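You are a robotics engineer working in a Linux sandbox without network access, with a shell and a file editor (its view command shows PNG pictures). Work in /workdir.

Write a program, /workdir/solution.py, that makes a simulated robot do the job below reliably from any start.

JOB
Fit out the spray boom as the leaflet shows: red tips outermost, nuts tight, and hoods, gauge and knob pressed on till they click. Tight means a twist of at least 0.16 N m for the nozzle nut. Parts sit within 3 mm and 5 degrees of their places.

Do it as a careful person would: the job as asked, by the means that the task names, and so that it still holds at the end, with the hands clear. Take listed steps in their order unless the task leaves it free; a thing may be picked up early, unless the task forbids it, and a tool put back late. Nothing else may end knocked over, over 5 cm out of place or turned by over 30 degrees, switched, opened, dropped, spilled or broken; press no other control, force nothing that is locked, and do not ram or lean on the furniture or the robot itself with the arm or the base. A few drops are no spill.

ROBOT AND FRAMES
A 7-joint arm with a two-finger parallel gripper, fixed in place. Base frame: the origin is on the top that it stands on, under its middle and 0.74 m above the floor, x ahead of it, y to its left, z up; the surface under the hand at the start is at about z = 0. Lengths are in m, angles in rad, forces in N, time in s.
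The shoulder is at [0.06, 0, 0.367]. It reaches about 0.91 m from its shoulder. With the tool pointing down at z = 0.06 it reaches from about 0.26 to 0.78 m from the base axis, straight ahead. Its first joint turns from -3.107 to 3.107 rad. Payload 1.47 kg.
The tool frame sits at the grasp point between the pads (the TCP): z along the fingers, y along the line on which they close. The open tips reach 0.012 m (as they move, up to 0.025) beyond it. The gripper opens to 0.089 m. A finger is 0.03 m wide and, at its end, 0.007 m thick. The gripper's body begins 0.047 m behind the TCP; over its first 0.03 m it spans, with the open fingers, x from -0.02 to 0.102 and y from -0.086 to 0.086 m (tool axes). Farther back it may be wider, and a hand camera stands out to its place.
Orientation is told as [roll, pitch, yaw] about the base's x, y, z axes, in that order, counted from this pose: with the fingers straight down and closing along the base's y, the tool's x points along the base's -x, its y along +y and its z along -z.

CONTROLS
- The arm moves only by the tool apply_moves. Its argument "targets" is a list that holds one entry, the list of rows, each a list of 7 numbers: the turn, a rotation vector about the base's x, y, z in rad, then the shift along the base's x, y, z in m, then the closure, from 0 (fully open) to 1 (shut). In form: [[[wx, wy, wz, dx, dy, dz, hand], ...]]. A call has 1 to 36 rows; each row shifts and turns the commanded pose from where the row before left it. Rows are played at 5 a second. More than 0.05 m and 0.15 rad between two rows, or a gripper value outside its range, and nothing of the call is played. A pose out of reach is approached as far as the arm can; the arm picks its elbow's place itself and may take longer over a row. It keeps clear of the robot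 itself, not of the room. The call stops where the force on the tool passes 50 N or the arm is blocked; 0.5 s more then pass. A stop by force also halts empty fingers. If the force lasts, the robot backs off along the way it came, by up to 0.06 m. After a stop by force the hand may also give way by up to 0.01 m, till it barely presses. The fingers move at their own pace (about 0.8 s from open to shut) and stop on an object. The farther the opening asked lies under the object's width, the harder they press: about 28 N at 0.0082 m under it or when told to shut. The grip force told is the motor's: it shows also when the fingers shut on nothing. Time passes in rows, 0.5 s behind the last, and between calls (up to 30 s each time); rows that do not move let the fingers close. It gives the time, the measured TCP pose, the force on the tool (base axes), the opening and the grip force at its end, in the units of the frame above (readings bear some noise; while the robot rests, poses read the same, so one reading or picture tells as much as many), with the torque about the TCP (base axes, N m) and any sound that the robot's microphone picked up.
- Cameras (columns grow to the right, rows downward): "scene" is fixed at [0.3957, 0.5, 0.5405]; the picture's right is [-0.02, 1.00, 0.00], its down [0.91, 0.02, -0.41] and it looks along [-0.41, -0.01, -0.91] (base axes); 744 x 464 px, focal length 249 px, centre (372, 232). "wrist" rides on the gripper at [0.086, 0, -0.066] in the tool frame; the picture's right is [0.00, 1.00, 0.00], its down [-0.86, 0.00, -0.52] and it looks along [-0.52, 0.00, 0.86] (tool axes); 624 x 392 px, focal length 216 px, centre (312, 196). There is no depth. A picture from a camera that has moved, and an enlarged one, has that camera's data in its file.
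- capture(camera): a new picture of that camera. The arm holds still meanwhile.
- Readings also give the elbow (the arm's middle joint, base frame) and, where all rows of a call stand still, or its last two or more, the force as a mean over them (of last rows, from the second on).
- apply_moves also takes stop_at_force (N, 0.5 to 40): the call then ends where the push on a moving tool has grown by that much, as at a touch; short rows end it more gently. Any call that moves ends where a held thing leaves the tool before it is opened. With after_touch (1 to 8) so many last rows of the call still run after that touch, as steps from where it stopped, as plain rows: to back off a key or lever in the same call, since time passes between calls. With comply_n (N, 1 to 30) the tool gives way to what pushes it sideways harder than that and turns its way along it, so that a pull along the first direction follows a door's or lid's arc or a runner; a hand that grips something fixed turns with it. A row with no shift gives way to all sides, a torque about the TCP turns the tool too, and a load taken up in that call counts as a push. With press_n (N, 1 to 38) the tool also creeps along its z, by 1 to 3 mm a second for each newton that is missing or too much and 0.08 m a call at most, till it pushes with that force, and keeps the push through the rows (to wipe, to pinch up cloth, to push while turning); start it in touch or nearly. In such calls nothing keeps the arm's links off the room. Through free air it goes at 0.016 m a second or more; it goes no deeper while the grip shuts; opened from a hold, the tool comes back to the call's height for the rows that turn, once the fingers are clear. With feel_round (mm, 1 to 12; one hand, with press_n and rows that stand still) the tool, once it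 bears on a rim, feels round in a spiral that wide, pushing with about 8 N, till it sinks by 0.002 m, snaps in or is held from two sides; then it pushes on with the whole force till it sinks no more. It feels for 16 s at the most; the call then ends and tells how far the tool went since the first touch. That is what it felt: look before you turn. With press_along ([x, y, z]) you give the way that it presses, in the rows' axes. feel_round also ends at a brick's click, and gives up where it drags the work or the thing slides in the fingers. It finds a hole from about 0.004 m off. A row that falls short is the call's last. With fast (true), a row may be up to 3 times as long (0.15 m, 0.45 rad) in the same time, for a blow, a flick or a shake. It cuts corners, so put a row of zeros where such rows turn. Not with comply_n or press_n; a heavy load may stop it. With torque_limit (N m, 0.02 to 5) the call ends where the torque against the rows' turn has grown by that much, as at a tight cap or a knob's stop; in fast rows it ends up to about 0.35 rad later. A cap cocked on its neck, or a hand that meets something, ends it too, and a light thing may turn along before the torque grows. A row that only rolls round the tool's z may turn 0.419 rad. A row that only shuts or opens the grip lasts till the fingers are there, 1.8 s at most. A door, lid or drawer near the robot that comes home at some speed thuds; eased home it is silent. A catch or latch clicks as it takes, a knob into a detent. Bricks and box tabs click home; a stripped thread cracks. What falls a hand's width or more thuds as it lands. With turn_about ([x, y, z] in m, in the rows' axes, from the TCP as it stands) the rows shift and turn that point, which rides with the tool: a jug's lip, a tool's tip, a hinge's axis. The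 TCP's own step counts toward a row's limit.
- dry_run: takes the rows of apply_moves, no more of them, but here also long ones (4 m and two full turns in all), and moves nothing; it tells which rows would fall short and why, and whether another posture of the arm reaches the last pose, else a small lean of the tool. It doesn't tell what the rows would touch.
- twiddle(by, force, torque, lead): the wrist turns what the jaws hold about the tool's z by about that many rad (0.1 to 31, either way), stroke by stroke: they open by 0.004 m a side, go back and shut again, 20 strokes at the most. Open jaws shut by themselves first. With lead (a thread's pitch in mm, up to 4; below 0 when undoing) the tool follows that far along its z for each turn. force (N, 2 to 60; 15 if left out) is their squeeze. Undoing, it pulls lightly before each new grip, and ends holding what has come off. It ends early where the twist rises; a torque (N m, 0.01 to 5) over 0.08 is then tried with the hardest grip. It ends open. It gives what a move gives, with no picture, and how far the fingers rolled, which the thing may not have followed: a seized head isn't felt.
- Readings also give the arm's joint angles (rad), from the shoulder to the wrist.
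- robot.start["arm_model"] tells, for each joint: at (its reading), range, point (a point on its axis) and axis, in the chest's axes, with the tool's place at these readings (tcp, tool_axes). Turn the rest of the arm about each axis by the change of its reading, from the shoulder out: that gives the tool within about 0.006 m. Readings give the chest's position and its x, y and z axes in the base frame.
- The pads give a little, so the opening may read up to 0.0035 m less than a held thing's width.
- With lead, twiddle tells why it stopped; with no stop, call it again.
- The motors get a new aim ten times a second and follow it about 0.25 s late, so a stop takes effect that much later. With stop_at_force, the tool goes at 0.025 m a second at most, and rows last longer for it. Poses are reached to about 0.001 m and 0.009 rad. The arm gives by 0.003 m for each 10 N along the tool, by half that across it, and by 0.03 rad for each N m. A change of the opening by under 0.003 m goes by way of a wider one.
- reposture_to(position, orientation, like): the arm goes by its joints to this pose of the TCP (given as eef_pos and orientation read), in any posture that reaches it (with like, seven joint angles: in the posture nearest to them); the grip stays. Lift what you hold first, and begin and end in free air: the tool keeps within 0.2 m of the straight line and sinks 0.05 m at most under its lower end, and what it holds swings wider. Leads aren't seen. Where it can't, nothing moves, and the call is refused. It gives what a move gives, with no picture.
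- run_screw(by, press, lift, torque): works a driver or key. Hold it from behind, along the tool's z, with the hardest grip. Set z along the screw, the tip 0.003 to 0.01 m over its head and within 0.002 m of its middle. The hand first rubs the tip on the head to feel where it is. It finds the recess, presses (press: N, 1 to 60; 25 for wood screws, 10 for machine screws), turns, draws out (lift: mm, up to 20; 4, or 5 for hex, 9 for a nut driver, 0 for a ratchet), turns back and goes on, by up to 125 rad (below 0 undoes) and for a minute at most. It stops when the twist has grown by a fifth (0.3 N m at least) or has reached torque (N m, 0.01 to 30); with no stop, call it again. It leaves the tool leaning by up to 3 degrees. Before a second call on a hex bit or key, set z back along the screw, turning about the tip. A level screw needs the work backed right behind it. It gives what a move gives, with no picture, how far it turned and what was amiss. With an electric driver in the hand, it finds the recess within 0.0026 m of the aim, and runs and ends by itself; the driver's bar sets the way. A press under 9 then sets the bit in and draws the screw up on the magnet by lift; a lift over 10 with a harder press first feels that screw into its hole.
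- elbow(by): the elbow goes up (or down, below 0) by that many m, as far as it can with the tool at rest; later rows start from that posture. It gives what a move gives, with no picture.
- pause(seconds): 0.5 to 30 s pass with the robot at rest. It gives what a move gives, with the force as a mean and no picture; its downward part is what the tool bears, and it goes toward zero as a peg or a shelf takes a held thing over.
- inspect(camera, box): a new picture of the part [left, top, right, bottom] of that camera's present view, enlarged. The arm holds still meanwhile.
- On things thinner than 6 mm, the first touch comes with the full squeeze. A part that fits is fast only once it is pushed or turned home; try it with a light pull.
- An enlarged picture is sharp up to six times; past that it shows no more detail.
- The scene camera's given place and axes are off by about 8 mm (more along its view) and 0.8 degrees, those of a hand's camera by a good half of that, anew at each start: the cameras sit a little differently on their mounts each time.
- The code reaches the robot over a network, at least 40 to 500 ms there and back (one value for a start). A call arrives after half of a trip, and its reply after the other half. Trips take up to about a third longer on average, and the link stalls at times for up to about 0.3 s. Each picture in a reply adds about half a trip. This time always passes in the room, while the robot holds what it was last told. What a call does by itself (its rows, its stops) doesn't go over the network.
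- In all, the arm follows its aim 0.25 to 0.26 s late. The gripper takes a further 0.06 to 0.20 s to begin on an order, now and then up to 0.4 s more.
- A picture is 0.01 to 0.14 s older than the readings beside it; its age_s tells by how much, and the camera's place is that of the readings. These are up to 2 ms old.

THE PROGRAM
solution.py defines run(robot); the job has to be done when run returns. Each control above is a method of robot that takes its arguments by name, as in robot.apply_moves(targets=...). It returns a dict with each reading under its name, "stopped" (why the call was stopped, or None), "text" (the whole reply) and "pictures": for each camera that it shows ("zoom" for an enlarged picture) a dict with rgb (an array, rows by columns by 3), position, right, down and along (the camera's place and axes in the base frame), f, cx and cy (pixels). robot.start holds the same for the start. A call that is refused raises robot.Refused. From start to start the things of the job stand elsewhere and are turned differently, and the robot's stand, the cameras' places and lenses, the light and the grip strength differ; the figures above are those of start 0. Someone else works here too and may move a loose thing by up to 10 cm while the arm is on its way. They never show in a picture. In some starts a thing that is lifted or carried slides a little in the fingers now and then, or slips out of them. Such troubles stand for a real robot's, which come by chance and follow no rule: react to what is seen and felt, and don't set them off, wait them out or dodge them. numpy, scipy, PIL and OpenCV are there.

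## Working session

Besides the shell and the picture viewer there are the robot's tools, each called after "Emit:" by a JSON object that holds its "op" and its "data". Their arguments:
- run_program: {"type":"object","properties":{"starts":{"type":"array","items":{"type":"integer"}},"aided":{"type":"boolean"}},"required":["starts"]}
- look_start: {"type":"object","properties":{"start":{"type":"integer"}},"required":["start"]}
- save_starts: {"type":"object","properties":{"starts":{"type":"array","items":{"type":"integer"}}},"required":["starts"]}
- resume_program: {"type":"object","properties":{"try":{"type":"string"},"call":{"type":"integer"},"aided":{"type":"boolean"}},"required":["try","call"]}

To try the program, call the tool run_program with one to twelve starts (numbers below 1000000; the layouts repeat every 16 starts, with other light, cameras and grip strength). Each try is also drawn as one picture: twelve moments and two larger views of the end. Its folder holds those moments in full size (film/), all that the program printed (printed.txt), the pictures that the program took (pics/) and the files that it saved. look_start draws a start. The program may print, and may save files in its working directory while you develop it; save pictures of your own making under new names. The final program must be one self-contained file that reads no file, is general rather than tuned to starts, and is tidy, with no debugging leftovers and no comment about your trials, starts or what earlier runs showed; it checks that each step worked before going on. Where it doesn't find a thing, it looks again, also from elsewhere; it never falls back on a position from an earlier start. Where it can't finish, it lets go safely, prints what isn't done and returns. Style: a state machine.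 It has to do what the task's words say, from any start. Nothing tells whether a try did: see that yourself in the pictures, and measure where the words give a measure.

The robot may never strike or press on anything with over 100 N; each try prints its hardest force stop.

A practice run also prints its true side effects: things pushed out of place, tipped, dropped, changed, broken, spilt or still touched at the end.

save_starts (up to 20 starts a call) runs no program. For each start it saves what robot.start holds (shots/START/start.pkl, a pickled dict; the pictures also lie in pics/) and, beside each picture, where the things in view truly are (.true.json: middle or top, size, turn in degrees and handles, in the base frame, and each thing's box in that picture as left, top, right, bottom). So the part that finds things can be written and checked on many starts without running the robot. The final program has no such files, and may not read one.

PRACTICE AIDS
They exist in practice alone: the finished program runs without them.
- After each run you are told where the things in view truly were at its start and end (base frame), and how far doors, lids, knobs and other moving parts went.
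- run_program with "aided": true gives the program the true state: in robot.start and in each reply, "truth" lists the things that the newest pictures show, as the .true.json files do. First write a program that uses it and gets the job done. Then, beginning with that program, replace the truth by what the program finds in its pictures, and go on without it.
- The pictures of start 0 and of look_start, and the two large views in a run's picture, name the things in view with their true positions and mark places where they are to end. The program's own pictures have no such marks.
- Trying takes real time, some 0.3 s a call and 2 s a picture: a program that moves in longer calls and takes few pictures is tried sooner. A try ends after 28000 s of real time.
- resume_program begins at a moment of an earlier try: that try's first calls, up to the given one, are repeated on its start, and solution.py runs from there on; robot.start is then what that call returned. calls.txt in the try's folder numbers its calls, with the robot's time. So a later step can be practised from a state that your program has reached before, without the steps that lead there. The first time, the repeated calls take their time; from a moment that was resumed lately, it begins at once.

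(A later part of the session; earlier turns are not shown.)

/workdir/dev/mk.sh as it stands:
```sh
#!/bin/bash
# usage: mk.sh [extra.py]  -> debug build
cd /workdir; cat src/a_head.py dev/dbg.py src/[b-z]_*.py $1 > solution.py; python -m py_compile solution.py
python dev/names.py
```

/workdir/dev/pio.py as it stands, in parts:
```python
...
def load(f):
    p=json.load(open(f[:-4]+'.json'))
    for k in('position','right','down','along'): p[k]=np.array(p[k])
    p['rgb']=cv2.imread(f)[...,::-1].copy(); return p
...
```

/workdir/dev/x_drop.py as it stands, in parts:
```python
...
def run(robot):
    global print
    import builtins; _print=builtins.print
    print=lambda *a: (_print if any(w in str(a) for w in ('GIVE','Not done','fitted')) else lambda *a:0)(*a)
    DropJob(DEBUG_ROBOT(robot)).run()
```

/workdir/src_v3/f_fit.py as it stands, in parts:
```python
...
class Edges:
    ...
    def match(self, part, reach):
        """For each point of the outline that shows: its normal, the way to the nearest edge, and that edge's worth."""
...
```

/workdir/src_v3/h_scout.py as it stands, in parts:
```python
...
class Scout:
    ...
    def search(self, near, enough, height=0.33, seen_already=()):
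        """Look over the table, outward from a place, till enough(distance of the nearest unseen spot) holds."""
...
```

Emit:
{"op": "run_program", "data": {"starts": [128,130,131,134,135,140,141,122], "aided": true}}

```text
start 128: the program crashed; ended at 0 s after 0 calls; force stops 0; side effects: none; picture: runs/024_start128/film.png
truly, at the start (base frame, m): gauze strainer middle [0.435, 0.566, 0.013], turned -162.0 degrees; red spray tip middle [0.09, 0.33, 0.01], turned 85.0 degrees; gauze strainer middle [0.188, 0.745, 0.013], turned 49.0 degrees; blue spray tip middle [0.278, 0.463, 0.01], turned 63.0 degrees; gauze strainer middle [0.277, 0.352, 0.013], turned -41.0 degrees; blue spray tip middle [0.332, 0.006, 0.01], turned 34.0 degrees; gauze strainer middle [0.156, 0.345, 0.013], turned -23.0 degrees; red spray tip middle [0.275, 0.221, 0.01], turned 106.0 degrees; nozzle nut middle [0.407, 0.682, 0.011], turned -34.0 degrees; drift hood middle [0.337, 0.58, 0.025], turned 124.0 degrees; nozzle nut middle [0.154, 0.701, 0.011], turned -168.0 degrees; drift hood middle [0.113, 0.426, 0.025], turned 133.0 degrees; nozzle nut middle [0.266, -0.221, 0.011], turned 39.0 degrees; drift hood middle [0.378, -0.055, 0.025], turned -90.0 degrees; nozzle nut middle [0.224, -0.165, 0.011], turned -176.0 degrees; drift hood middle [0.289, -0.083, 0.025], turned -106.0 degrees
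truly, at the end (base frame, m): gauze strainer middle [0.435, 0.566, 0.013], turned -162.0 degrees; red spray tip middle [0.09, 0.33, 0.01], turned 85.0 degrees; gauze strainer middle [0.188, 0.745, 0.013], turned 49.0 degrees; blue spray tip middle [0.278, 0.463, 0.01], turned 63.0 degrees; gauze strainer middle [0.277, 0.352, 0.013], turned -41.0 degrees; blue spray tip middle [0.332, 0.006, 0.01], turned 34.0 degrees; gauze strainer middle [0.156, 0.345, 0.013], turned -23.0 degrees; red spray tip middle [0.275, 0.221, 0.01], turned 106.0 degrees; nozzle nut middle [0.407, 0.682, 0.011], turned -34.0 degrees; drift hood middle [0.337, 0.58, 0.025], turned 124.0 degrees; nozzle nut middle [0.154, 0.701, 0.011], turned -168.0 degrees; drift hood middle [0.113, 0.426, 0.025], turned 133.0 degrees; nozzle nut middle [0.266, -0.221, 0.011], turned 39.0 degrees; drift hood middle [0.378, -0.055, 0.025], turned -90.0 degrees; nozzle nut middle [0.224, -0.165, 0.011], turned -176.0 degrees; drift hood middle [0.289, -0.083, 0.025], turned -106.0 degrees
Traceback (most recent call last):
  File "solution.py", line 1962, in run
    DropJob(DEBUG_ROBOT(robot)).run()
    ~~~~~~~~~~~~~~~~~~~~~~~~~~~~~~~^^
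  File "solution.py", line 1571, in run
    DEBUG("==", state.__name__)
    ~~~~~^^^^^^^^^^^^^^^^^^^^^^
  File "solution.py", line 116, in DEBUG
    with open('log.txt','a') as f: print(f"[{_STATE['calls']} {_STATE['t']:.0f}]",*a,file=f)
                                   ~~~~~^^^^^^^^^^^^^^^^^^^^^^^^^^^^^^^^^^^^^^^^^^^^^^^^^^^^
TypeError: run.<locals>.<lambda>() got an unexpected keyword argument 'file'

start 130: the program crashed; ended at 0 s after 0 calls; force stops 0; side effects: none; picture: runs/024_start130/film.png
truly, at the start (base frame, m): gauze strainer middle [0.509, 0.346, 0.013], turned -9.0 degrees; red spray tip middle [0.134, -0.194, 0.01], turned -73.0 degrees; gauze strainer middle [0.32, 0.289, 0.013], turned -104.0 degrees; blue spray tip middle [0.487, 0.165, 0.01], turned 151.0 degrees; gauze strainer middle [0.716, 0.205, 0.013], turned -119.0 degrees; blue spray tip middle [0.259, 0.164, 0.01], turned 62.0 degrees; gauze strainer middle [0.432, 0.107, 0.013], turned 134.0 degrees; red spray tip middle [0.385, -0.318, 0.01], turned -153.0 degrees; nozzle nut middle [0.659, 0.274, 0.011], turned -86.0 degrees; drift hood middle [0.81, 0.217, 0.025], turned 72.0 degrees; nozzle nut middle [0.461, 0.397, 0.011], turned -103.0 degrees; drift hood middle [0.55, 0.444, 0.025], turned -169.0 degrees; nozzle nut middle [0.147, -0.28, 0.011], turned 25.0 degrees; drift hood middle [0.206, -0.219, 0.025], turned 106.0 degrees; nozzle nut middle [0.179, 0.067, 0.011], turned 170.0 degrees; drift hood middle [0.076, -0.312, 0.025], turned -75.0 degrees
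truly, at the end (base frame, m): gauze strainer middle [0.509, 0.346, 0.013], turned -9.0 degrees; red spray tip middle [0.134, -0.194, 0.01], turned -73.0 degrees; gauze strainer middle [0.32, 0.289, 0.013], turned -104.0 degrees; blue spray tip middle [0.487, 0.165, 0.01], turned 151.0 degrees; gauze strainer middle [0.716, 0.205, 0.013], turned -119.0 degrees; blue spray tip middle [0.259, 0.164, 0.01], turned 62.0 degrees; gauze strainer middle [0.432, 0.107, 0.013], turned 134.0 degrees; red spray tip middle [0.385, -0.318, 0.01], turned -153.0 degrees; nozzle nut middle [0.659, 0.274, 0.011], turned -86.0 degrees; drift hood middle [0.81, 0.217, 0.025], turned 72.0 degrees; nozzle nut middle [0.461, 0.397, 0.011], turned -103.0 degrees; drift hood middle [0.55, 0.444, 0.025], turned -169.0 degrees; nozzle nut middle [0.147, -0.28, 0.011], turned 25.0 degrees; drift hood middle [0.206, -0.219, 0.025], turned 106.0 degrees; nozzle nut middle [0.179, 0.067, 0.011], turned 170.0 degrees; drift hood middle [0.076, -0.312, 0.025], turned -75.0 degrees
Traceback (most recent call last):
  File "solution.py", line 1962, in run
    DropJob(DEBUG_ROBOT(robot)).run()
    ~~~~~~~~~~~~~~~~~~~~~~~~~~~~~~~^^
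  File "solution.py", line 1571, in run
    DEBUG("==", state.__name__)
    ~~~~~^^^^^^^^^^^^^^^^^^^^^^
  File "solution.py", line 116, in DEBUG
    with open('log.txt','a') as f: print(f"[{_STATE['calls']} {_STATE['t']:.0f}]",*a,file=f)
                                   ~~~~~^^^^^^^^^^^^^^^^^^^^^^^^^^^^^^^^^^^^^^^^^^^^^^^^^^^^
TypeError: run.<locals>.<lambda>() got an unexpected keyword argument 'file'

start 131: the program crashed; ended at 0 s after 0 calls; force stops 0; side effects: none; picture: runs/024_start131/film.png
truly, at the start (base frame, m): gauze strainer middle [0.602, 0.247, 0.013], turned 165.0 degrees; red spray tip middle [0.402, 0.071, 0.01], turned -4.0 degrees; gauze strainer middle [0.424, 0.33, 0.013], turned -140.0 degrees; blue spray tip middle [0.345, 0.23, 0.01], turned 35.0 degrees; gauze strainer middle [0.71, 0.204, 0.013], turned -79.0 degrees; blue spray tip middle [0.212, -0.094, 0.01], turned -145.0 degrees; gauze strainer middle [0.393, 0.248, 0.013], turned 20.0 degrees; red spray tip middle [0.152, -0.092, 0.01], turned 116.0 degrees; nozzle nut middle [0.413, 0.383, 0.011], turned -48.0 degrees; drift hood middle [0.695, 0.326, 0.025], turned 44.0 degrees; nozzle nut middle [0.495, 0.175, 0.011], turned 48.0 degrees; drift hood middle [0.776, 0.235, 0.025], turned -122.0 degrees; nozzle nut middle [0.34, -0.341, 0.011], turned -69.0 degrees; drift hood middle [0.187, -0.206, 0.025], turned 128.0 degrees; nozzle nut middle [0.088, -0.15, 0.011], turned -24.0 degrees; drift hood middle [0.167, -0.325, 0.025], turned -61.0 degrees
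truly, at the end (base frame, m): gauze strainer middle [0.602, 0.247, 0.013], turned 165.0 degrees; red spray tip middle [0.402, 0.071, 0.01], turned -4.0 degrees; gauze strainer middle [0.424, 0.33, 0.013], turned -140.0 degrees; blue spray tip middle [0.345, 0.23, 0.01], turned 35.0 degrees; gauze strainer middle [0.71, 0.204, 0.013], turned -79.0 degrees; blue spray tip middle [0.212, -0.094, 0.01], turned -145.0 degrees; gauze strainer middle [0.393, 0.248, 0.013], turned 20.0 degrees; red spray tip middle [0.152, -0.092, 0.01], turned 116.0 degrees; nozzle nut middle [0.413, 0.383, 0.011], turned -48.0 degrees; drift hood middle [0.695, 0.326, 0.025], turned 44.0 degrees; nozzle nut middle [0.495, 0.175, 0.011], turned 48.0 degrees; drift hood middle [0.776, 0.235, 0.025], turned -122.0 degrees; nozzle nut middle [0.34, -0.341, 0.011], turned -69.0 degrees; drift hood middle [0.187, -0.206, 0.025], turned 128.0 degrees; nozzle nut middle [0.088, -0.15, 0.011], turned -24.0 degrees; drift hood middle [0.167, -0.325, 0.025], turned -61.0 degrees
Traceback (most recent call last):
  File "solution.py", line 1962, in run
    DropJob(DEBUG_ROBOT(robot)).run()
    ~~~~~~~~~~~~~~~~~~~~~~~~~~~~~~~^^
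  File "solution.py", line 1571, in run
    DEBUG("==", state.__name__)
    ~~~~~^^^^^^^^^^^^^^^^^^^^^^
  File "solution.py", line 116, in DEBUG
    with open('log.txt','a') as f: print(f"[{_STATE['calls']} {_STATE['t']:.0f}]",*a,file=f)
                                   ~~~~~^^^^^^^^^^^^^^^^^^^^^^^^^^^^^^^^^^^^^^^^^^^^^^^^^^^^
TypeError: run.<locals>.<lambda>() got an unexpected keyword argument 'file'

start 134: the program crashed; ended at 0 s after 0 calls; force stops 0; side effects: none; picture: runs/024_start134/film.png
truly, at the start (base frame, m): gauze strainer middle [0.594, 0.248, 0.013], turned -33.0 degrees; red spray tip middle [0.375, -0.024, 0.01], turned -54.0 degrees; gauze strainer middle [0.294, 0.194, 0.013], turned 58.0 degrees; blue spray tip middle [0.405, 0.005, 0.01], turned -168.0 degrees; gauze strainer middle [0.457, 0.073, 0.013], turned 1.0 degrees; blue spray tip middle [0.123, -0.373, 0.01], turned 142.0 degrees; gauze strainer middle [0.481, 0.238, 0.013], turned 97.0 degrees; red spray tip middle [0.205, 0.044, 0.01], turned 107.0 degrees; nozzle nut middle [0.786, 0.015, 0.011], turned 27.0 degrees; drift hood middle [0.514, 0.157, 0.025], turned 90.0 degrees; drift hood middle [0.638, 0.121, 0.025], turned 158.0 degrees; nozzle nut middle [0.122, -0.29, 0.011], turned 143.0 degrees; drift hood middle [0.199, -0.364, 0.025], turned 139.0 degrees; nozzle nut middle [0.012, -0.344, 0.011], turned -32.0 degrees; drift hood middle [0.365, -0.482, 0.025], turned 18.0 degrees; pressure gauge middle [0.346, 0.155, 0.018], turned 81.0 degrees
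truly, at the end (base frame, m): gauze strainer middle [0.594, 0.248, 0.013], turned -33.0 degrees; red spray tip middle [0.375, -0.024, 0.01], turned -54.0 degrees; gauze strainer middle [0.294, 0.194, 0.013], turned 58.0 degrees; blue spray tip middle [0.405, 0.005, 0.01], turned -168.0 degrees; gauze strainer middle [0.457, 0.073, 0.013], turned 1.0 degrees; blue spray tip middle [0.123, -0.373, 0.01], turned 142.0 degrees; gauze strainer middle [0.481, 0.238, 0.013], turned 97.0 degrees; red spray tip middle [0.205, 0.044, 0.01], turned 107.0 degrees; nozzle nut middle [0.786, 0.015, 0.011], turned 27.0 degrees; drift hood middle [0.514, 0.157, 0.025], turned 90.0 degrees; drift hood middle [0.638, 0.121, 0.025], turned 158.0 degrees; nozzle nut middle [0.122, -0.29, 0.011], turned 143.0 degrees; drift hood middle [0.199, -0.364, 0.025], turned 139.0 degrees; nozzle nut middle [0.012, -0.344, 0.011], turned -32.0 degrees; drift hood middle [0.365, -0.482, 0.025], turned 18.0 degrees; pressure gauge middle [0.346, 0.155, 0.018], turned 81.0 degrees
Traceback (most recent call last):
  File "solution.py", line 1962, in run
    DropJob(DEBUG_ROBOT(robot)).run()
    ~~~~~~~~~~~~~~~~~~~~~~~~~~~~~~~^^
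  File "solution.py", line 1571, in run
    DEBUG("==", state.__name__)
    ~~~~~^^^^^^^^^^^^^^^^^^^^^^
  File "solution.py", line 116, in DEBUG
    with open('log.txt','a') as f: print(f"[{_STATE['calls']} {_STATE['t']:.0f}]",*a,file=f)
                                   ~~~~~^^^^^^^^^^^^^^^^^^^^^^^^^^^^^^^^^^^^^^^^^^^^^^^^^^^^
TypeError: run.<locals>.<lambda>() got an unexpected keyword argument 'file'

start 135: the program crashed; ended at 0 s after 0 calls; force stops 0; side effects: none; picture: runs/024_start135/film.png
truly, at the start (base frame, m): gauze strainer middle [0.694, -0.317, 0.013], turned -177.0 degrees; red spray tip middle [0.107, -0.365, 0.01], turned 79.0 degrees; gauze strainer middle [0.475, -0.224, 0.013], turned 179.0 degrees; blue spray tip middle [0.525, -0.061, 0.01], turned -149.0 degrees; gauze strainer middle [0.651, -0.246, 0.013], turned 2.0 degrees; blue spray tip middle [0.166, -0.233, 0.01], turned 178.0 degrees; gauze strainer middle [0.589, -0.037, 0.013], turned 121.0 degrees; red spray tip middle [0.273, -0.229, 0.01], turned -60.0 degrees; nozzle nut middle [0.78, -0.129, 0.011], turned 21.0 degrees; drift hood middle [0.653, -0.174, 0.025], turned 148.0 degrees; nozzle nut middle [0.331, -0.216, 0.011], turned -161.0 degrees; drift hood middle [0.682, -0.396, 0.025], turned -47.0 degrees; nozzle nut middle [0.091, -0.263, 0.011], turned -139.0 degrees; drift hood middle [0.018, -0.412, 0.025], turned -33.0 degrees; nozzle nut middle [-0.058, -0.182, 0.011], turned 12.0 degrees; drift hood middle [0.009, -0.32, 0.025], turned -108.0 degrees
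truly, at the end (base frame, m): gauze strainer middle [0.694, -0.317, 0.013], turned -177.0 degrees; red spray tip middle [0.107, -0.365, 0.01], turned 79.0 degrees; gauze strainer middle [0.475, -0.224, 0.013], turned 179.0 degrees; blue spray tip middle [0.525, -0.061, 0.01], turned -149.0 degrees; gauze strainer middle [0.651, -0.246, 0.013], turned 2.0 degrees; blue spray tip middle [0.166, -0.233, 0.01], turned 178.0 degrees; gauze strainer middle [0.589, -0.037, 0.013], turned 121.0 degrees; red spray tip middle [0.273, -0.229, 0.01], turned -60.0 degrees; nozzle nut middle [0.78, -0.129, 0.011], turned 21.0 degrees; drift hood middle [0.653, -0.174, 0.025], turned 148.0 degrees; nozzle nut middle [0.331, -0.216, 0.011], turned -161.0 degrees; drift hood middle [0.682, -0.396, 0.025], turned -47.0 degrees; nozzle nut middle [0.091, -0.263, 0.011], turned -139.0 degrees; drift hood middle [0.018, -0.412, 0.025], turned -33.0 degrees; nozzle nut middle [-0.058, -0.182, 0.011], turned 12.0 degrees; drift hood middle [0.009, -0.32, 0.025], turned -108.0 degrees
Traceback (most recent call last):
  File "solution.py", line 1962, in run
    DropJob(DEBUG_ROBOT(robot)).run()
    ~~~~~~~~~~~~~~~~~~~~~~~~~~~~~~~^^
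  File "solution.py", line 1571, in run
    DEBUG("==", state.__name__)
    ~~~~~^^^^^^^^^^^^^^^^^^^^^^
  File "solution.py", line 116, in DEBUG
    with open('log.txt','a') as f: print(f"[{_STATE['calls']} {_STATE['t']:.0f}]",*a,file=f)
                                   ~~~~~^^^^^^^^^^^^^^^^^^^^^^^^^^^^^^^^^^^^^^^^^^^^^^^^^^^^
TypeError: run.<locals>.<lambda>() got an unexpected keyword argument 'file'

start 140: the program crashed; ended at 0 s after 0 calls; force stops 0; side effects: none; picture: runs/024_start140/film.png
truly, at the start (base frame, m): gauze strainer middle [0.3, -0.082, 0.013], turned 0.0 degrees; red spray tip middle [0.326, 0.092, 0.01], turned -39.0 degrees; gauze strainer middle [0.586, 0.075, 0.013], turned 178.0 degrees; blue spray tip middle [0.451, 0.064, 0.01], turned -10.0 degrees; gauze strainer middle [0.208, -0.149, 0.013], turned 87.0 degrees; blue spray tip middle [0.396, 0.004, 0.01], turned 173.0 degrees; red spray tip middle [0.124, -0.359, 0.01], turned -151.0 degrees; nozzle nut middle [0.527, 0.168, 0.011], turned 21.0 degrees; drift hood middle [0.294, 0.183, 0.025], turned 5.0 degrees; nozzle nut middle [0.544, 0.338, 0.011], turned 27.0 degrees; drift hood middle [0.656, 0.336, 0.025], turned 102.0 degrees; nozzle nut middle [0.146, -0.32, 0.011], turned 59.0 degrees; drift hood middle [0.347, -0.441, 0.025], turned -131.0 degrees; nozzle nut middle [-0.008, -0.306, 0.011], turned -173.0 degrees; drift hood middle [0.177, -0.524, 0.025], turned -63.0 degrees; pressure gauge middle [0.213, 0.055, 0.018], turned 36.0 degrees
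truly, at the end (base frame, m): gauze strainer middle [0.3, -0.082, 0.013], turned 0.0 degrees; red spray tip middle [0.326, 0.092, 0.01], turned -39.0 degrees; gauze strainer middle [0.586, 0.075, 0.013], turned 178.0 degrees; blue spray tip middle [0.451, 0.064, 0.01], turned -10.0 degrees; gauze strainer middle [0.208, -0.149, 0.013], turned 87.0 degrees; blue spray tip middle [0.396, 0.004, 0.01], turned 173.0 degrees; red spray tip middle [0.124, -0.359, 0.01], turned -151.0 degrees; nozzle nut middle [0.527, 0.168, 0.011], turned 21.0 degrees; drift hood middle [0.294, 0.183, 0.025], turned 5.0 degrees; nozzle nut middle [0.544, 0.338, 0.011], turned 27.0 degrees; drift hood middle [0.656, 0.336, 0.025], turned 102.0 degrees; nozzle nut middle [0.146, -0.32, 0.011], turned 59.0 degrees; drift hood middle [0.347, -0.441, 0.025], turned -131.0 degrees; nozzle nut middle [-0.008, -0.306, 0.011], turned -173.0 degrees; drift hood middle [0.177, -0.524, 0.025], turned -63.0 degrees; pressure gauge middle [0.213, 0.055, 0.018], turned 36.0 degrees
Traceback (most recent call last):
  File "solution.py", line 1962, in run
    DropJob(DEBUG_ROBOT(robot)).run()
    ~~~~~~~~~~~~~~~~~~~~~~~~~~~~~~~^^
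  File "solution.py", line 1571, in run
    DEBUG("==", state.__name__)
    ~~~~~^^^^^^^^^^^^^^^^^^^^^^
  File "solution.py", line 116, in DEBUG
    with open('log.txt','a') as f: print(f"[{_STATE['calls']} {_STATE['t']:.0f}]",*a,file=f)
                                   ~~~~~^^^^^^^^^^^^^^^^^^^^^^^^^^^^^^^^^^^^^^^^^^^^^^^^^^^^
TypeError: run.<locals>.<lambda>() got an unexpected keyword argument 'file'

start 141: the program crashed; ended at 0 s after 0 calls; force stops 0; side effects: none; picture: runs/024_start141/film.png
truly, at the start (base frame, m): gauze strainer middle [0.285, 0.382, 0.013], turned -14.0 degrees; red spray tip middle [0.158, 0.253, 0.01], turned -178.0 degrees; gauze strainer middle [0.419, 0.499, 0.013], turned -94.0 degrees; blue spray tip middle [0.281, 0.285, 0.01], turned -30.0 degrees; gauze strainer middle [0.076, 0.555, 0.013], turned -49.0 degrees; blue spray tip middle [0.262, -0.282, 0.01], turned -26.0 degrees; gauze strainer middle [0.28, 0.242, 0.013], turned -109.0 degrees; red spray tip middle [0.247, 0.142, 0.01], turned -123.0 degrees; nozzle nut middle [0.432, 0.637, 0.011], turned 24.0 degrees; drift hood middle [0.149, 0.516, 0.025], turned -176.0 degrees; nozzle nut middle [0.248, 0.458, 0.011], turned -67.0 degrees; drift hood middle [0.212, 0.734, 0.025], turned 35.0 degrees; nozzle nut middle [0.581, -0.125, 0.011], turned 26.0 degrees; drift hood middle [0.446, -0.136, 0.025], turned 11.0 degrees; nozzle nut middle [0.352, -0.089, 0.011], turned -10.0 degrees; drift hood middle [0.221, -0.119, 0.025], turned 103.0 degrees
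truly, at the end (base frame, m): gauze strainer middle [0.285, 0.382, 0.013], turned -14.0 degrees; red spray tip middle [0.158, 0.253, 0.01], turned -178.0 degrees; gauze strainer middle [0.419, 0.499, 0.013], turned -94.0 degrees; blue spray tip middle [0.281, 0.285, 0.01], turned -30.0 degrees; gauze strainer middle [0.076, 0.555, 0.013], turned -49.0 degrees; blue spray tip middle [0.262, -0.282, 0.01], turned -26.0 degrees; gauze strainer middle [0.28, 0.242, 0.013], turned -109.0 degrees; red spray tip middle [0.247, 0.142, 0.01], turned -123.0 degrees; nozzle nut middle [0.432, 0.637, 0.011], turned 24.0 degrees; drift hood middle [0.149, 0.516, 0.025], turned -176.0 degrees; nozzle nut middle [0.248, 0.458, 0.011], turned -67.0 degrees; drift hood middle [0.212, 0.734, 0.025], turned 35.0 degrees; nozzle nut middle [0.581, -0.125, 0.011], turned 26.0 degrees; drift hood middle [0.446, -0.136, 0.025], turned 11.0 degrees; nozzle nut middle [0.352, -0.089, 0.011], turned -10.0 degrees; drift hood middle [0.221, -0.119, 0.025], turned 103.0 degrees
Traceback (most recent call last):
  File "solution.py", line 1962, in run
    DropJob(DEBUG_ROBOT(robot)).run()
    ~~~~~~~~~~~~~~~~~~~~~~~~~~~~~~~^^
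  File "solution.py", line 1571, in run
    DEBUG("==", state.__name__)
    ~~~~~^^^^^^^^^^^^^^^^^^^^^^
  File "solution.py", line 116, in DEBUG
    with open('log.txt','a') as f: print(f"[{_STATE['calls']} {_STATE['t']:.0f}]",*a,file=f)
                                   ~~~~~^^^^^^^^^^^^^^^^^^^^^^^^^^^^^^^^^^^^^^^^^^^^^^^^^^^^
TypeError: run.<locals>.<lambda>() got an unexpected keyword argument 'file'

start 122: the program crashed; ended at 0 s after 0 calls; force stops 0; side effects: none; picture: runs/024_start122/film.png
truly, at the start (base frame, m): gauze strainer middle [0.323, 0.682, 0.013], turned -33.0 degrees; red spray tip middle [0.099, 0.249, 0.01], turned -66.0 degrees; gauze strainer middle [0.454, 0.563, 0.013], turned -17.0 degrees; blue spray tip middle [0.284, 0.034, 0.01], turned 134.0 degrees; gauze strainer middle [0.271, 0.499, 0.013], turned -22.0 degrees; blue spray tip middle [0.272, -0.036, 0.01], turned 6.0 degrees; gauze strainer middle [0.241, 0.324, 0.013], turned -19.0 degrees; red spray tip middle [0.136, 0.261, 0.01], turned 137.0 degrees; nozzle nut middle [0.155, 0.522, 0.011], turned 106.0 degrees; drift hood middle [0.396, 0.564, 0.025], turned -1.0 degrees; nozzle nut middle [0.389, 0.485, 0.011], turned -12.0 degrees; drift hood middle [0.039, 0.481, 0.025], turned -5.0 degrees; nozzle nut middle [0.212, -0.267, 0.011], turned 158.0 degrees; drift hood middle [0.337, -0.126, 0.025], turned 23.0 degrees; nozzle nut middle [0.52, -0.132, 0.011], turned -174.0 degrees; drift hood middle [0.379, -0.229, 0.025], turned -62.0 degrees
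truly, at the end (base frame, m): gauze strainer middle [0.323, 0.682, 0.013], turned -33.0 degrees; red spray tip middle [0.099, 0.249, 0.01], turned -66.0 degrees; gauze strainer middle [0.454, 0.563, 0.013], turned -17.0 degrees; blue spray tip middle [0.284, 0.034, 0.01], turned 134.0 degrees; gauze strainer middle [0.271, 0.499, 0.013], turned -22.0 degrees; blue spray tip middle [0.272, -0.036, 0.01], turned 6.0 degrees; gauze strainer middle [0.241, 0.324, 0.013], turned -19.0 degrees; red spray tip middle [0.136, 0.261, 0.01], turned 137.0 degrees; nozzle nut middle [0.155, 0.522, 0.011], turned 106.0 degrees; drift hood middle [0.396, 0.564, 0.025], turned -1.0 degrees; nozzle nut middle [0.389, 0.485, 0.011], turned -12.0 degrees; drift hood middle [0.039, 0.481, 0.025], turned -5.0 degrees; nozzle nut middle [0.212, -0.267, 0.011], turned 158.0 degrees; drift hood middle [0.337, -0.126, 0.025], turned 23.0 degrees; nozzle nut middle [0.52, -0.132, 0.011], turned -174.0 degrees; drift hood middle [0.379, -0.229, 0.025], turned -62.0 degrees
Traceback (most recent call last):
  File "solution.py", line 1962, in run
    DropJob(DEBUG_ROBOT(robot)).run()
    ~~~~~~~~~~~~~~~~~~~~~~~~~~~~~~~^^
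  File "solution.py", line 1571, in run
    DEBUG("==", state.__name__)
    ~~~~~^^^^^^^^^^^^^^^^^^^^^^
  File "solution.py", line 116, in DEBUG
    with open('log.txt','a') as f: print(f"[{_STATE['calls']} {_STATE['t']:.0f}]",*a,file=f)
                                   ~~~~~^^^^^^^^^^^^^^^^^^^^^^^^^^^^^^^^^^^^^^^^^^^^^^^^^^^^
TypeError: run.<locals>.<lambda>() got an unexpected keyword argument 'file'
```

```bash
cd /workdir && python - <<'E'
s=open('dev/x_drop.py').read()
s=s.replace("""print=lambda *a: (_print if any(w in str(a) for w in ('GIVE','Not done','fitted')) else lambda *a:0)(*a)""","""print=lambda *a,**k: _print(*a,**k) if k or any(w in str(a) for w in ('GIVE','Not done','fitted')) else None""")
open('dev/x_drop.py','w').write(s)
E
cat > dev/smoke.py <<'E'
import runpy,pickle,os
os.makedirs('/tmp/smoke',exist_ok=True); os.chdir('/tmp/smoke')
class Stop(BaseException): pass
class R:
    class Refused(Exception): pass
    start=pickle.load(open('/workdir/shots/0/start.pkl','rb'))
    def apply_moves(s,**k): raise Stop
try: runpy.run_path('/workdir/solution.py')['run'](R())
except Stop: print('smoke ok')
E
echo "python dev/smoke.py" >> dev/mk.sh; dev/mk.sh dev/x_drop.py
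```

```text
smoke ok
```

Emit:
{"op": "run_program", "data": {"starts": [128,130,131,134,135,140], "aided": true}}

```text
start 128: the program ran to its end; ended at 2975 s after 1974 calls; force stops 0; side effects: none; picture: runs/025_start128/film.png
truly, at the start (base frame, m): gauze strainer middle [0.435, 0.566, 0.013], turned -162.0 degrees; red spray tip middle [0.09, 0.33, 0.01], turned 85.0 degrees; gauze strainer middle [0.188, 0.745, 0.013], turned 49.0 degrees; blue spray tip middle [0.278, 0.463, 0.01], turned 63.0 degrees; gauze strainer middle [0.277, 0.352, 0.013], turned -41.0 degrees; blue spray tip middle [0.332, 0.006, 0.01], turned 34.0 degrees; gauze strainer middle [0.156, 0.345, 0.013], turned -23.0 degrees; red spray tip middle [0.275, 0.221, 0.01], turned 106.0 degrees; nozzle nut middle [0.407, 0.682, 0.011], turned -34.0 degrees; drift hood middle [0.337, 0.58, 0.025], turned 124.0 degrees; nozzle nut middle [0.154, 0.701, 0.011], turned -168.0 degrees; drift hood middle [0.113, 0.426, 0.025], turned 133.0 degrees; nozzle nut middle [0.266, -0.221, 0.011], turned 39.0 degrees; drift hood middle [0.378, -0.055, 0.025], turned -90.0 degrees; nozzle nut middle [0.224, -0.165, 0.011], turned -176.0 degrees; drift hood middle [0.289, -0.083, 0.025], turned -106.0 degrees
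truly, at the end (base frame, m): 
[368] GIVE UP strainer
[1182] GIVE UP nut
[1497] GIVE UP nut
[1880] GIVE UP gauge
The boom is fitted out.

start 130: the program ran to its end; ended at 2146 s after 1380 calls; force stops 1, the hardest at 50 N; side effects: none; picture: runs/025_start130/film.png
truly, at the start (base frame, m): gauze strainer middle [0.509, 0.346, 0.013], turned -9.0 degrees; red spray tip middle [0.134, -0.194, 0.01], turned -73.0 degrees; gauze strainer middle [0.32, 0.289, 0.013], turned -104.0 degrees; blue spray tip middle [0.487, 0.165, 0.01], turned 151.0 degrees; gauze strainer middle [0.716, 0.205, 0.013], turned -119.0 degrees; blue spray tip middle [0.259, 0.164, 0.01], turned 62.0 degrees; gauze strainer middle [0.432, 0.107, 0.013], turned 134.0 degrees; red spray tip middle [0.385, -0.318, 0.01], turned -153.0 degrees; nozzle nut middle [0.659, 0.274, 0.011], turned -86.0 degrees; drift hood middle [0.81, 0.217, 0.025], turned 72.0 degrees; nozzle nut middle [0.461, 0.397, 0.011], turned -103.0 degrees; drift hood middle [0.55, 0.444, 0.025], turned -169.0 degrees; nozzle nut middle [0.147, -0.28, 0.011], turned 25.0 degrees; drift hood middle [0.206, -0.219, 0.025], turned 106.0 degrees; nozzle nut middle [0.179, 0.067, 0.011], turned 170.0 degrees; drift hood middle [0.076, -0.312, 0.025], turned -75.0 degrees
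truly, at the end (base frame, m): 
solution.py:1090: UserWarning: Gimbal lock detected. Setting third angle to zero since it is not possible to uniquely determine all angles.
  self.swing(*stop, self.arm.joints)
solution.py:1045: UserWarning: Gimbal lock detected. Setting third angle to zero since it is not possible to uniquely determine all angles.
  self.swing(goal, joints, halfway)
[1095] GIVE UP nut
The boom is fitted out.

start 131: the program ran to its end; ended at 1551 s after 855 calls; force stops 0; side effects: none; picture: runs/025_start131/film.png
truly, at the start (base frame, m): gauze strainer middle [0.602, 0.247, 0.013], turned 165.0 degrees; red spray tip middle [0.402, 0.071, 0.01], turned -4.0 degrees; gauze strainer middle [0.424, 0.33, 0.013], turned -140.0 degrees; blue spray tip middle [0.345, 0.23, 0.01], turned 35.0 degrees; gauze strainer middle [0.71, 0.204, 0.013], turned -79.0 degrees; blue spray tip middle [0.212, -0.094, 0.01], turned -145.0 degrees; gauze strainer middle [0.393, 0.248, 0.013], turned 20.0 degrees; red spray tip middle [0.152, -0.092, 0.01], turned 116.0 degrees; nozzle nut middle [0.413, 0.383, 0.011], turned -48.0 degrees; drift hood middle [0.695, 0.326, 0.025], turned 44.0 degrees; nozzle nut middle [0.495, 0.175, 0.011], turned 48.0 degrees; drift hood middle [0.776, 0.235, 0.025], turned -122.0 degrees; nozzle nut middle [0.34, -0.341, 0.011], turned -69.0 degrees; drift hood middle [0.187, -0.206, 0.025], turned 128.0 degrees; nozzle nut middle [0.088, -0.15, 0.011], turned -24.0 degrees; drift hood middle [0.167, -0.325, 0.025], turned -61.0 degrees
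truly, at the end (base frame, m): gauze strainer middle [0.381, -0.014, 0.06], turned 98.0 degrees; blue spray tip middle [0.345, 0.23, 0.01], turned 35.0 degrees; blue spray tip middle [0.207, -0.033, 0.02], turned -110.0 degrees; red spray tip middle [0.283, -0.114, 0.077], turned 76.0 degrees; nozzle nut middle [0.477, 0.188, 0.011], turned -19.0 degrees; drift hood middle [0.579, 0.184, 0.068], turned -120.0 degrees; nozzle nut middle [0.322, -0.29, 0.014], turned 13.0 degrees; drift hood middle [0.45, -0.166, 0.024], turned 165.0 degrees; nozzle nut middle [0.283, -0.114, 0.069], turned 44.0 degrees; drift hood middle [0.283, -0.114, 0.068], turned -12.0 degrees; pressure gauge middle [0.431, 0.035, 0.064], turned 132.0 degrees; tap knob middle [0.51, -0.029, 0.06], turned -115.0 degrees; boom pipe middle [0.476, -0.009, 0.041], turned -135.0 degrees; leaflet middle [0.603, -0.215, 0.133], turned -144.0 degrees
[445] GIVE UP blue tip
[445] GIVE UP blue tip
[854] GIVE UP knob
The boom is fitted out.

start 134: the program ran to its end; ended at 2381 s after 1140 calls; force stops 0; side effects: none; picture: runs/025_start134/film.png
truly, at the start (base frame, m): gauze strainer middle [0.594, 0.248, 0.013], turned -33.0 degrees; red spray tip middle [0.375, -0.024, 0.01], turned -54.0 degrees; gauze strainer middle [0.294, 0.194, 0.013], turned 58.0 degrees; blue spray tip middle [0.405, 0.005, 0.01], turned -168.0 degrees; gauze strainer middle [0.457, 0.073, 0.013], turned 1.0 degrees; blue spray tip middle [0.123, -0.373, 0.01], turned 142.0 degrees; gauze strainer middle [0.481, 0.238, 0.013], turned 97.0 degrees; red spray tip middle [0.205, 0.044, 0.01], turned 107.0 degrees; nozzle nut middle [0.786, 0.015, 0.011], turned 27.0 degrees; drift hood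 middle [0.514, 0.157, 0.025], turned 90.0 degrees; drift hood middle [0.638, 0.121, 0.025], turned 158.0 degrees; nozzle nut middle [0.122, -0.29, 0.011], turned 143.0 degrees; drift hood middle [0.199, -0.364, 0.025], turned 139.0 degrees; nozzle nut middle [0.012, -0.344, 0.011], turned -32.0 degrees; drift hood middle [0.365, -0.482, 0.025], turned 18.0 degrees; pressure gauge middle [0.346, 0.155, 0.018], turned 81.0 degrees
truly, at the end (base frame, m): red spray tip middle [0.509, 0.042, 0.077], turned 7.0 degrees; blue spray tip middle [0.409, -0.056, 0.077], turned -158.0 degrees; blue spray tip middle [0.311, -0.156, 0.077], turned 18.0 degrees; red spray tip middle [0.211, -0.255, 0.077], turned 44.0 degrees; nozzle nut middle [0.508, 0.042, 0.068], turned -32.0 degrees; drift hood middle [0.508, 0.042, 0.068], turned 112.0 degrees; nozzle nut middle [0.409, -0.057, 0.068], turned -166.0 degrees; drift hood middle [0.409, -0.057, 0.068], turned 108.0 degrees; nozzle nut middle [0.211, -0.255, 0.068], turned -140.0 degrees; drift hood middle [0.31, -0.156, 0.068], turned -166.0 degrees; nozzle nut middle [0.31, -0.156, 0.068], turned -53.0 degrees; drift hood middle [0.211, -0.255, 0.068], turned -163.0 degrees; pressure gauge middle [0.36, -0.106, 0.064], turned 45.0 degrees; tap knob middle [0.416, -0.163, 0.065], turned 175.0 degrees; boom pipe middle [0.404, -0.151, 0.041], turned -135.0 degrees; leaflet middle [0.592, -0.323, 0.133], turned -129.0 degrees
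solution.py:1090: UserWarning: Gimbal lock detected. Setting third angle to zero since it is not possible to uniquely determine all angles.
  self.swing(*stop, self.arm.joints)
The boom is fitted out.

start 135: the program ran to its end; ended at 1481 s after 897 calls; force stops 0; side effects: none; picture: runs/025_start135/film.png
truly, at the start (base frame, m): gauze strainer middle [0.694, -0.317, 0.013], turned -177.0 degrees; red spray tip middle [0.107, -0.365, 0.01], turned 79.0 degrees; gauze strainer middle [0.475, -0.224, 0.013], turned 179.0 degrees; blue spray tip middle [0.525, -0.061, 0.01], turned -149.0 degrees; gauze strainer middle [0.651, -0.246, 0.013], turned 2.0 degrees; blue spray tip middle [0.166, -0.233, 0.01], turned 178.0 degrees; gauze strainer middle [0.589, -0.037, 0.013], turned 121.0 degrees; red spray tip middle [0.273, -0.229, 0.01], turned -60.0 degrees; nozzle nut middle [0.78, -0.129, 0.011], turned 21.0 degrees; drift hood middle [0.653, -0.174, 0.025], turned 148.0 degrees; nozzle nut middle [0.331, -0.216, 0.011], turned -161.0 degrees; drift hood middle [0.682, -0.396, 0.025], turned -47.0 degrees; nozzle nut middle [0.091, -0.263, 0.011], turned -139.0 degrees; drift hood middle [0.018, -0.412, 0.025], turned -33.0 degrees; nozzle nut middle [-0.058, -0.182, 0.011], turned 12.0 degrees; drift hood middle [0.009, -0.32, 0.025], turned -108.0 degrees
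truly, at the end (base frame, m): red spray tip middle [0.107, -0.365, 0.01], turned 79.0 degrees; gauze strainer middle [0.171, -0.281, 0.06], turned 50.0 degrees; blue spray tip middle [0.451, -0.28, 0.077], turned 26.0 degrees; gauze strainer middle [0.591, -0.28, 0.06], turned 41.0 degrees; blue spray tip middle [0.31, -0.281, 0.077], turned -144.0 degrees; nozzle nut middle [0.451, -0.28, 0.069], turned -151.0 degrees; drift hood middle [0.653, -0.174, 0.025], turned 148.0 degrees; drift hood middle [0.451, -0.28, 0.068], turned 93.0 degrees; nozzle nut middle [0.092, -0.263, 0.011], turned -135.0 degrees; drift hood middle [0.312, -0.345, 0.024], turned 75.0 degrees; nozzle nut middle [0.078, -0.326, 0.011], turned 53.0 degrees; drift hood middle [0.311, -0.281, 0.068], turned -60.0 degrees; pressure gauge middle [0.381, -0.281, 0.064], turned -74.0 degrees; tap knob middle [0.381, -0.361, 0.065], turned 11.0 degrees; boom pipe middle [0.381, -0.343, 0.041], turned -180.0 degrees; leaflet middle [0.284, -0.592, 0.133], turned -175.0 degrees
[327] GIVE UP red tip
[327] GIVE UP red tip
solution.py:1090: UserWarning: Gimbal lock detected. Setting third angle to zero since it is not possible to uniquely determine all angles.
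  self.swing(*stop, self.arm.joints)
The boom is fitted out.

start 140: the program ran to its end; ended at 1632 s after 994 calls; force stops 0; side effects: none; picture: runs/025_start140/film.png
truly, at the start (base frame, m): gauze strainer middle [0.3, -0.082, 0.013], turned 0.0 degrees; red spray tip middle [0.326, 0.092, 0.01], turned -39.0 degrees; gauze strainer middle [0.586, 0.075, 0.013], turned 178.0 degrees; blue spray tip middle [0.451, 0.064, 0.01], turned -10.0 degrees; gauze strainer middle [0.208, -0.149, 0.013], turned 87.0 degrees; blue spray tip middle [0.396, 0.004, 0.01], turned 173.0 degrees; red spray tip middle [0.124, -0.359, 0.01], turned -151.0 degrees; nozzle nut middle [0.527, 0.168, 0.011], turned 21.0 degrees; drift hood middle [0.294, 0.183, 0.025], turned 5.0 degrees; nozzle nut middle [0.544, 0.338, 0.011], turned 27.0 degrees; drift hood middle [0.656, 0.336, 0.025], turned 102.0 degrees; nozzle nut middle [0.146, -0.32, 0.011], turned 59.0 degrees; drift hood middle [0.347, -0.441, 0.025], turned -131.0 degrees; nozzle nut middle [-0.008, -0.306, 0.011], turned -173.0 degrees; drift hood middle [0.177, -0.524, 0.025], turned -63.0 degrees; pressure gauge middle [0.213, 0.055, 0.018], turned 36.0 degrees
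truly, at the end (base frame, m): gauze strainer middle [0.212, -0.255, 0.06], turned 117.0 degrees; blue spray tip middle [0.311, -0.155, 0.077], turned 5.0 degrees; gauze strainer middle [-0.106, -0.362, 0.007], turned -123.0 degrees; blue spray tip middle [0.355, -0.024, 0.008], turned 116.0 degrees; gauze strainer middle [0.524, 0.079, 0.048], turned -156.0 degrees; red spray tip middle [0.124, -0.359, 0.01], turned -151.0 degrees; nozzle nut middle [0.527, 0.168, 0.011], turned 21.0 degrees; drift hood middle [0.351, 0.072, 0.038], turned -20.0 degrees; nozzle nut middle [0.544, 0.338, 0.011], turned 27.0 degrees; nozzle nut middle [0.311, -0.155, 0.068], turned 46.0 degrees; drift hood middle [0.347, -0.441, 0.025], turned -131.0 degrees; nozzle nut middle [0.123, -0.256, 0.011], turned 8.0 degrees; drift hood middle [0.311, -0.155, 0.068], turned -17.0 degrees; pressure gauge middle [0.361, -0.106, 0.064], turned -50.0 degrees; tap knob middle [0.417, -0.162, 0.065], turned 49.0 degrees; boom pipe middle [0.405, -0.15, 0.041], turned -135.0 degrees
[280] GIVE UP strainer
[394] GIVE UP strainer
[675] GIVE UP strainer
The boom is fitted out.
```

```bash
cd /workdir; cat > dev/drops.py <<'E'
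import sys,re
# one line per drop: what followed until the next accept
for d in sys.argv[1:]:
    print('#####',d); cur=None
    for l in open(f'runs/{d}/log.txt'):
        m=re.match(r'\[(\d+) \d+\] (.*)',l)
        if not m: continue
        c,t=m.groups()
        if t.startswith('TESTDROP'):
            if cur: print(*cur)
            cur=[c,'DROP',t.split('[')[0][9:].strip()+':']; continue
        ev=None
        if t.startswith('PLAN'):
            k=re.search(r'tilt (\S+) slant (\S+)',t); ev=f"P{c}({t[5:8]} {k[1]} s{k[2]}{' R' if '-> [' in t else ''})"
        elif t.startswith('TROUBLE'): ev='T('+re.search(r"\(['\"](.{0,32})",t)[1].split("'")[0].replace('the ','')+')'
        elif t.startswith('!!') and 'relocate' not in t and 'held off' not in t: ev=t.split()[1]
        elif t=='== search': ev='S'
        if ev:
            if not cur: cur=[c,'-']
            cur.append(ev)
        if cur and (t=='== accept' or 'GIVE' in t):
            if cur[1]=='DROP' or len(cur)>3: print(*cur,'OK' if 'accept' in t else '',c)
            cur=None
E
python dev/drops.py 025_start{128,130,131,134,135,140}
```

```text
##### 025_start128
111 - P111(str 3->0 s12)
124 DROP strainer: T(test drop) S P139(str 82->0 s72) T(part does not go in) P210(str 62->0 s42) T(part has slipped out of ) forget not S P288(str 85->0 s96) T(part does not go in) GIVE  368
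375 - P375(str 84->0 s54)
387 DROP strainer: T(test drop) P390(str 82->0 s96) changed forget P399(str 2->0 s0) OK 427
435 - P435(str 2->0 s0 R) P458(str 83->0 s84) OK 489
534 - P534(red 0->0 s0)
544 DROP red tip: T(test drop) P548(red 0->0 s0) OK 579
593 - P593(blu 0->0 s0)
602 DROP blue tip: T(test drop) S P623(hoo 0->0 s0 R) P639(blu 105->104 s-114 R) P666(blu 103->0 s-42) T(part does not go in) T(part does not go in) P779(blu 104->0 s-42) OK 810
855 - forget P855(nut 0->0 s0)
867 DROP nut: T(test drop) P871(nut 0->0 s0) OK 907
914 - P914(nut 0->0 s12)
927 DROP nut: T(test drop) P940(nut 0->0 s0) T(part does not go in) P1002(nut 0->0 s0) T(part does not go in) P1065(nut 0->0 s0) T(part does not go in) P1127(nut 0->0 s0) T(part does not go in) GIVE  1182
1189 - P1189(nut 0->0 s0) T(part does not go in) P1252(nut 0->0 s0) T(part does not go in) P1313(nut 0->0 s0) T(part does not go in) P1376(nut 0->0 s0) T(part does not go in) P1439(nut 0->0 s0) T(part does not go in) GIVE  1497
1520 - P1520(hoo 0->0 s0)
1530 DROP hood: T(test drop) P1534(hoo 0->0 s0) OK 1558
1565 - P1565(gau 0->0 s0)
1576 DROP gauge: T(test drop) S P1589(gau 49->0 s-42) nudges forget not S S GIVE  1880
1887 - P1887(kno 0->0 s0)
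1897 DROP knob: T(test drop) S P1911(kno 177->90 s-114 R) P1941(kno 91->0 s-60) OK 1973
##### 025_start130
108 - P108(str 2->0 s0)
122 DROP strainer: T(test drop) T(part is not at its height) not P145(str 19->0 s-18) OK 173
173 - P173(str 1->0 s0) changed forget P189(str 2->0 s0)
199 DROP strainer: T(test drop) S P213(str 82->0 s78) OK 245
272 - P272(str 1->0 s0) nudges OK 326
347 - P347(red 0->0 s-6)
359 DROP red tip: T(test drop) S P373(hoo 0->0 s0 R) P390(red 103->0 s102) OK 426
471 - P471(blu 0->0 s0) T(arm did not get there (None)) P483(blu 0->0 s0)
494 DROP blue tip: T(test drop) forget not S P514(blu 103->0 s0 R) P539(blu 104->0 s102) OK 569
626 - P626(nut 0->0 s0)
637 DROP nut: T(test drop) S P651(nut 0->0 s0) OK 689
689 - P689(nut 0->0 s0)
702 DROP nut: T(test drop) S P716(nut 0->0 s-18) OK 753
790 - P790(nut 0->0 s0) T(part does not go in) P853(nut 0->0 s0) T(part does not go in) P915(nut 0->0 s0) T(part does not go in) P977(nut 0->0 s0) T(part does not go in) P1039(nut 0->0 s0) T(part does not go in) GIVE  1095
1125 - P1125(hoo 0->0 s18)
1139 DROP hood: T(test drop) P1142(hoo 0->0 s0) OK 1162
1162 - P1162(hoo 0->0 s0)
1175 DROP hood: T(test drop) S P1189(hoo 180->77 s-108 R) P1218(hoo 78->0 s-66) OK 1241
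1270 - P1270(gau 0->0 s0)
1280 DROP gauge: T(test drop) S P1294(gau 0->0 s0) OK 1315
1322 - P1322(kno 0->0 s0)
1333 DROP knob: T(test drop) S P1348(kno 46->0 s-48) nudges OK 1379
##### 025_start131
116 - P116(str 2->0 s0)
127 DROP strainer: T(test drop) S P141(str 87->0 s54) OK 180
187 - P187(str 1->0 s0)
199 DROP strainer: T(test drop) S P213(str 2->0 s0) OK 240
328 - P328(red 0->0 s0)
340 DROP red tip: T(test drop) S P354(red 0->0 s-24) OK 385
423 - P423(blu 0->0 s-12)
436 DROP blue tip: T(test drop) S T(no place to look from) T(no place to look from) T(no place to look from) T(no place to look from) GIVE  445
445 - T(no place to look from) T(no place to look from) T(no place to look from) T(no place to look from) T(no place to look from) GIVE  445
469 - P469(nut 0->0 s0) T(part has slipped out of ) P485(nut 0->0 s0)
496 DROP nut: T(test drop) P500(nut 0->0 s0) OK 542
542 - P542(nut 0->0 s-18)
556 DROP nut: T(test drop) S P571(nut 0->0 s-12) OK 608
630 - P630(hoo 0->0 s0)
642 DROP hood: T(test drop) P646(hoo 0->0 s0) OK 670
670 - P670(hoo 0->0 s0)
680 DROP hood: T(test drop) P684(hoo 0->0 s12) OK 706
706 - P706(gau 0->0 s0)
720 DROP gauge: T(test drop) S P734(gau 0->0 s0) OK 756
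763 - P763(kno 0->0 s0)
777 DROP knob: T(test drop) not P787(kno 17->0 s-12) changed forget T(no way to grip part) P811(kno 25->0 s0) forget not S forget GIVE  854
##### 025_start134
112 - P112(str 1->0 s0)
125 DROP strainer: T(test drop) S P139(str 87->82 s84 R) changed P154(str 87->82 s84 R) changed P168(str 83->82 s-84 R) P193(str 85->0 s54) nudges OK 230
230 - P230(str 0->0 s0)
244 DROP strainer: T(test drop) OK 261
338 - P338(red 0->0 s-18) T(part has slipped out of ) S P363(red 103->0 s-42) T(part is not between fing) P402(red 0->0 s0)
415 DROP red tip: T(test drop) OK 433
482 - P482(blu 0->0 s0)
493 DROP blue tip: T(test drop) S P514(blu 43->0 s-12) OK 546
605 - P605(nut 0->0 s0)
620 DROP nut: T(test drop) forget not S P643(nut 0->0 s6) OK 680
680 - P680(nut 0->0 s0)
691 DROP nut: T(test drop) S P705(nut 89->0 s-60) OK 750
860 - P860(hoo 0->0 s0)
874 DROP hood: T(test drop) OK 890
890 - P890(hoo 0->0 s0)
901 DROP hood: T(test drop) S P914(hoo 78->0 s-54) OK 937
937 - P937(hoo 0->0 s0) changed P951(hoo 0->0 s0) OK 973
994 - P994(gau 0->0 s0)
1004 DROP gauge: T(test drop) S P1018(gau 0->0 s0) OK 1043
1050 - P1050(kno 0->0 s0)
1063 DROP knob: T(test drop) forget not S P1115(kno 46->0 s36) OK 1139
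##### 025_start135
111 - P111(str 1->0 s0)
120 DROP strainer: T(test drop) S P134(str 82->0 s72) nudges OK 176
176 - P176(str 1->0 s0)
187 DROP strainer: T(test drop) S P201(str 1->0 s0) OK 236
307 - P307(red 0->0 s0)
320 DROP red tip: T(test drop) S T(no place to look from) T(no place to look from) T(no place to look from) T(no place to look from) GIVE  327
327 - T(no place to look from) T(no place to look from) T(no place to look from) T(no place to look from) T(no place to look from) GIVE  327
341 - P341(blu 0->0 s0)
351 DROP blue tip: T(test drop) S P365(blu 103->0 s0 R) P390(blu 102->0 s102) OK 424
484 - P484(nut 0->0 s0)
495 DROP nut: T(test drop) P499(nut 0->0 s0) OK 536
536 - P536(nut 0->0 s-6)
546 DROP nut: T(test drop) P550(nut 0->0 s-6) OK 586
623 - P623(hoo 0->0 s-6)
635 DROP hood: T(test drop) OK 651
651 - P651(hoo 0->0 s0)
663 DROP hood: T(test drop) P674(hoo 0->0 s0) OK 694
701 - P701(gau 0->0 s0)
710 DROP gauge: T(test drop) S P724(gau 0->0 s0) OK 745
759 - P759(kno 0->0 s0)
769 DROP knob: T(test drop) forget not S P789(kno 179->90 s-114 R) T(arm did not get there (stopp) P809(kno 178->90 s-114 R) P842(kno 89->0 s-48) nudges OK 896
##### 025_start140
112 - P112(str 3->0 s-6)
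122 DROP strainer: T(test drop) forget not S T(no way to grip part) P150(str 1->0 s0) OK 178
178 - P178(str 0->0 s0)
189 DROP strainer: T(test drop) forget not S P209(str 17->0 s-18) changed P222(str 4->0 s0) changed P235(str 5->0 s0) changed P248(str 5->0 s0) changed P261(str 18->0 s-18) changed P274(str 1->0 s0) changed GIVE  280
287 - P287(str 5->0 s0) changed P300(str 22->0 s-18) changed P313(str 6->0 s0) changed P326(str 4->0 s0) changed P340(str 1->0 s0) changed P353(str 1->0 s0) changed P366(str 37->0 s-36) changed P380(str 1->0 s0) T(part is not between fing) GIVE  394
401 - P401(str 0->0 s0) T(part is not between fing) forget P414(str 111->0 s-66) T(part does not go in) P499(str 1->0 s0) forget not P528(str 83->0 s78) T(part does not go in) P596(str 82->0 s-66) changed P616(str 79->0 s-66) T(part does not go in) GIVE  675
689 - P689(blu 0->0 s0)
698 DROP blue tip: T(test drop) P702(blu 0->0 s0) OK 731
759 - P759(nut 0->0 s0)
770 DROP nut: T(test drop) P781(nut 0->0 s0) OK 822
851 - P851(hoo 0->0 s0)
862 DROP hood: T(test drop) P866(hoo 0->0 s0) OK 886
893 - P893(gau 0->0 s-18)
904 DROP gauge: T(test drop) S P919(gau 46->0 s18) OK 942
942 - P942(kno 0->0 s0)
953 DROP knob: T(test drop) S P967(kno 47->0 s42) OK 993
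```

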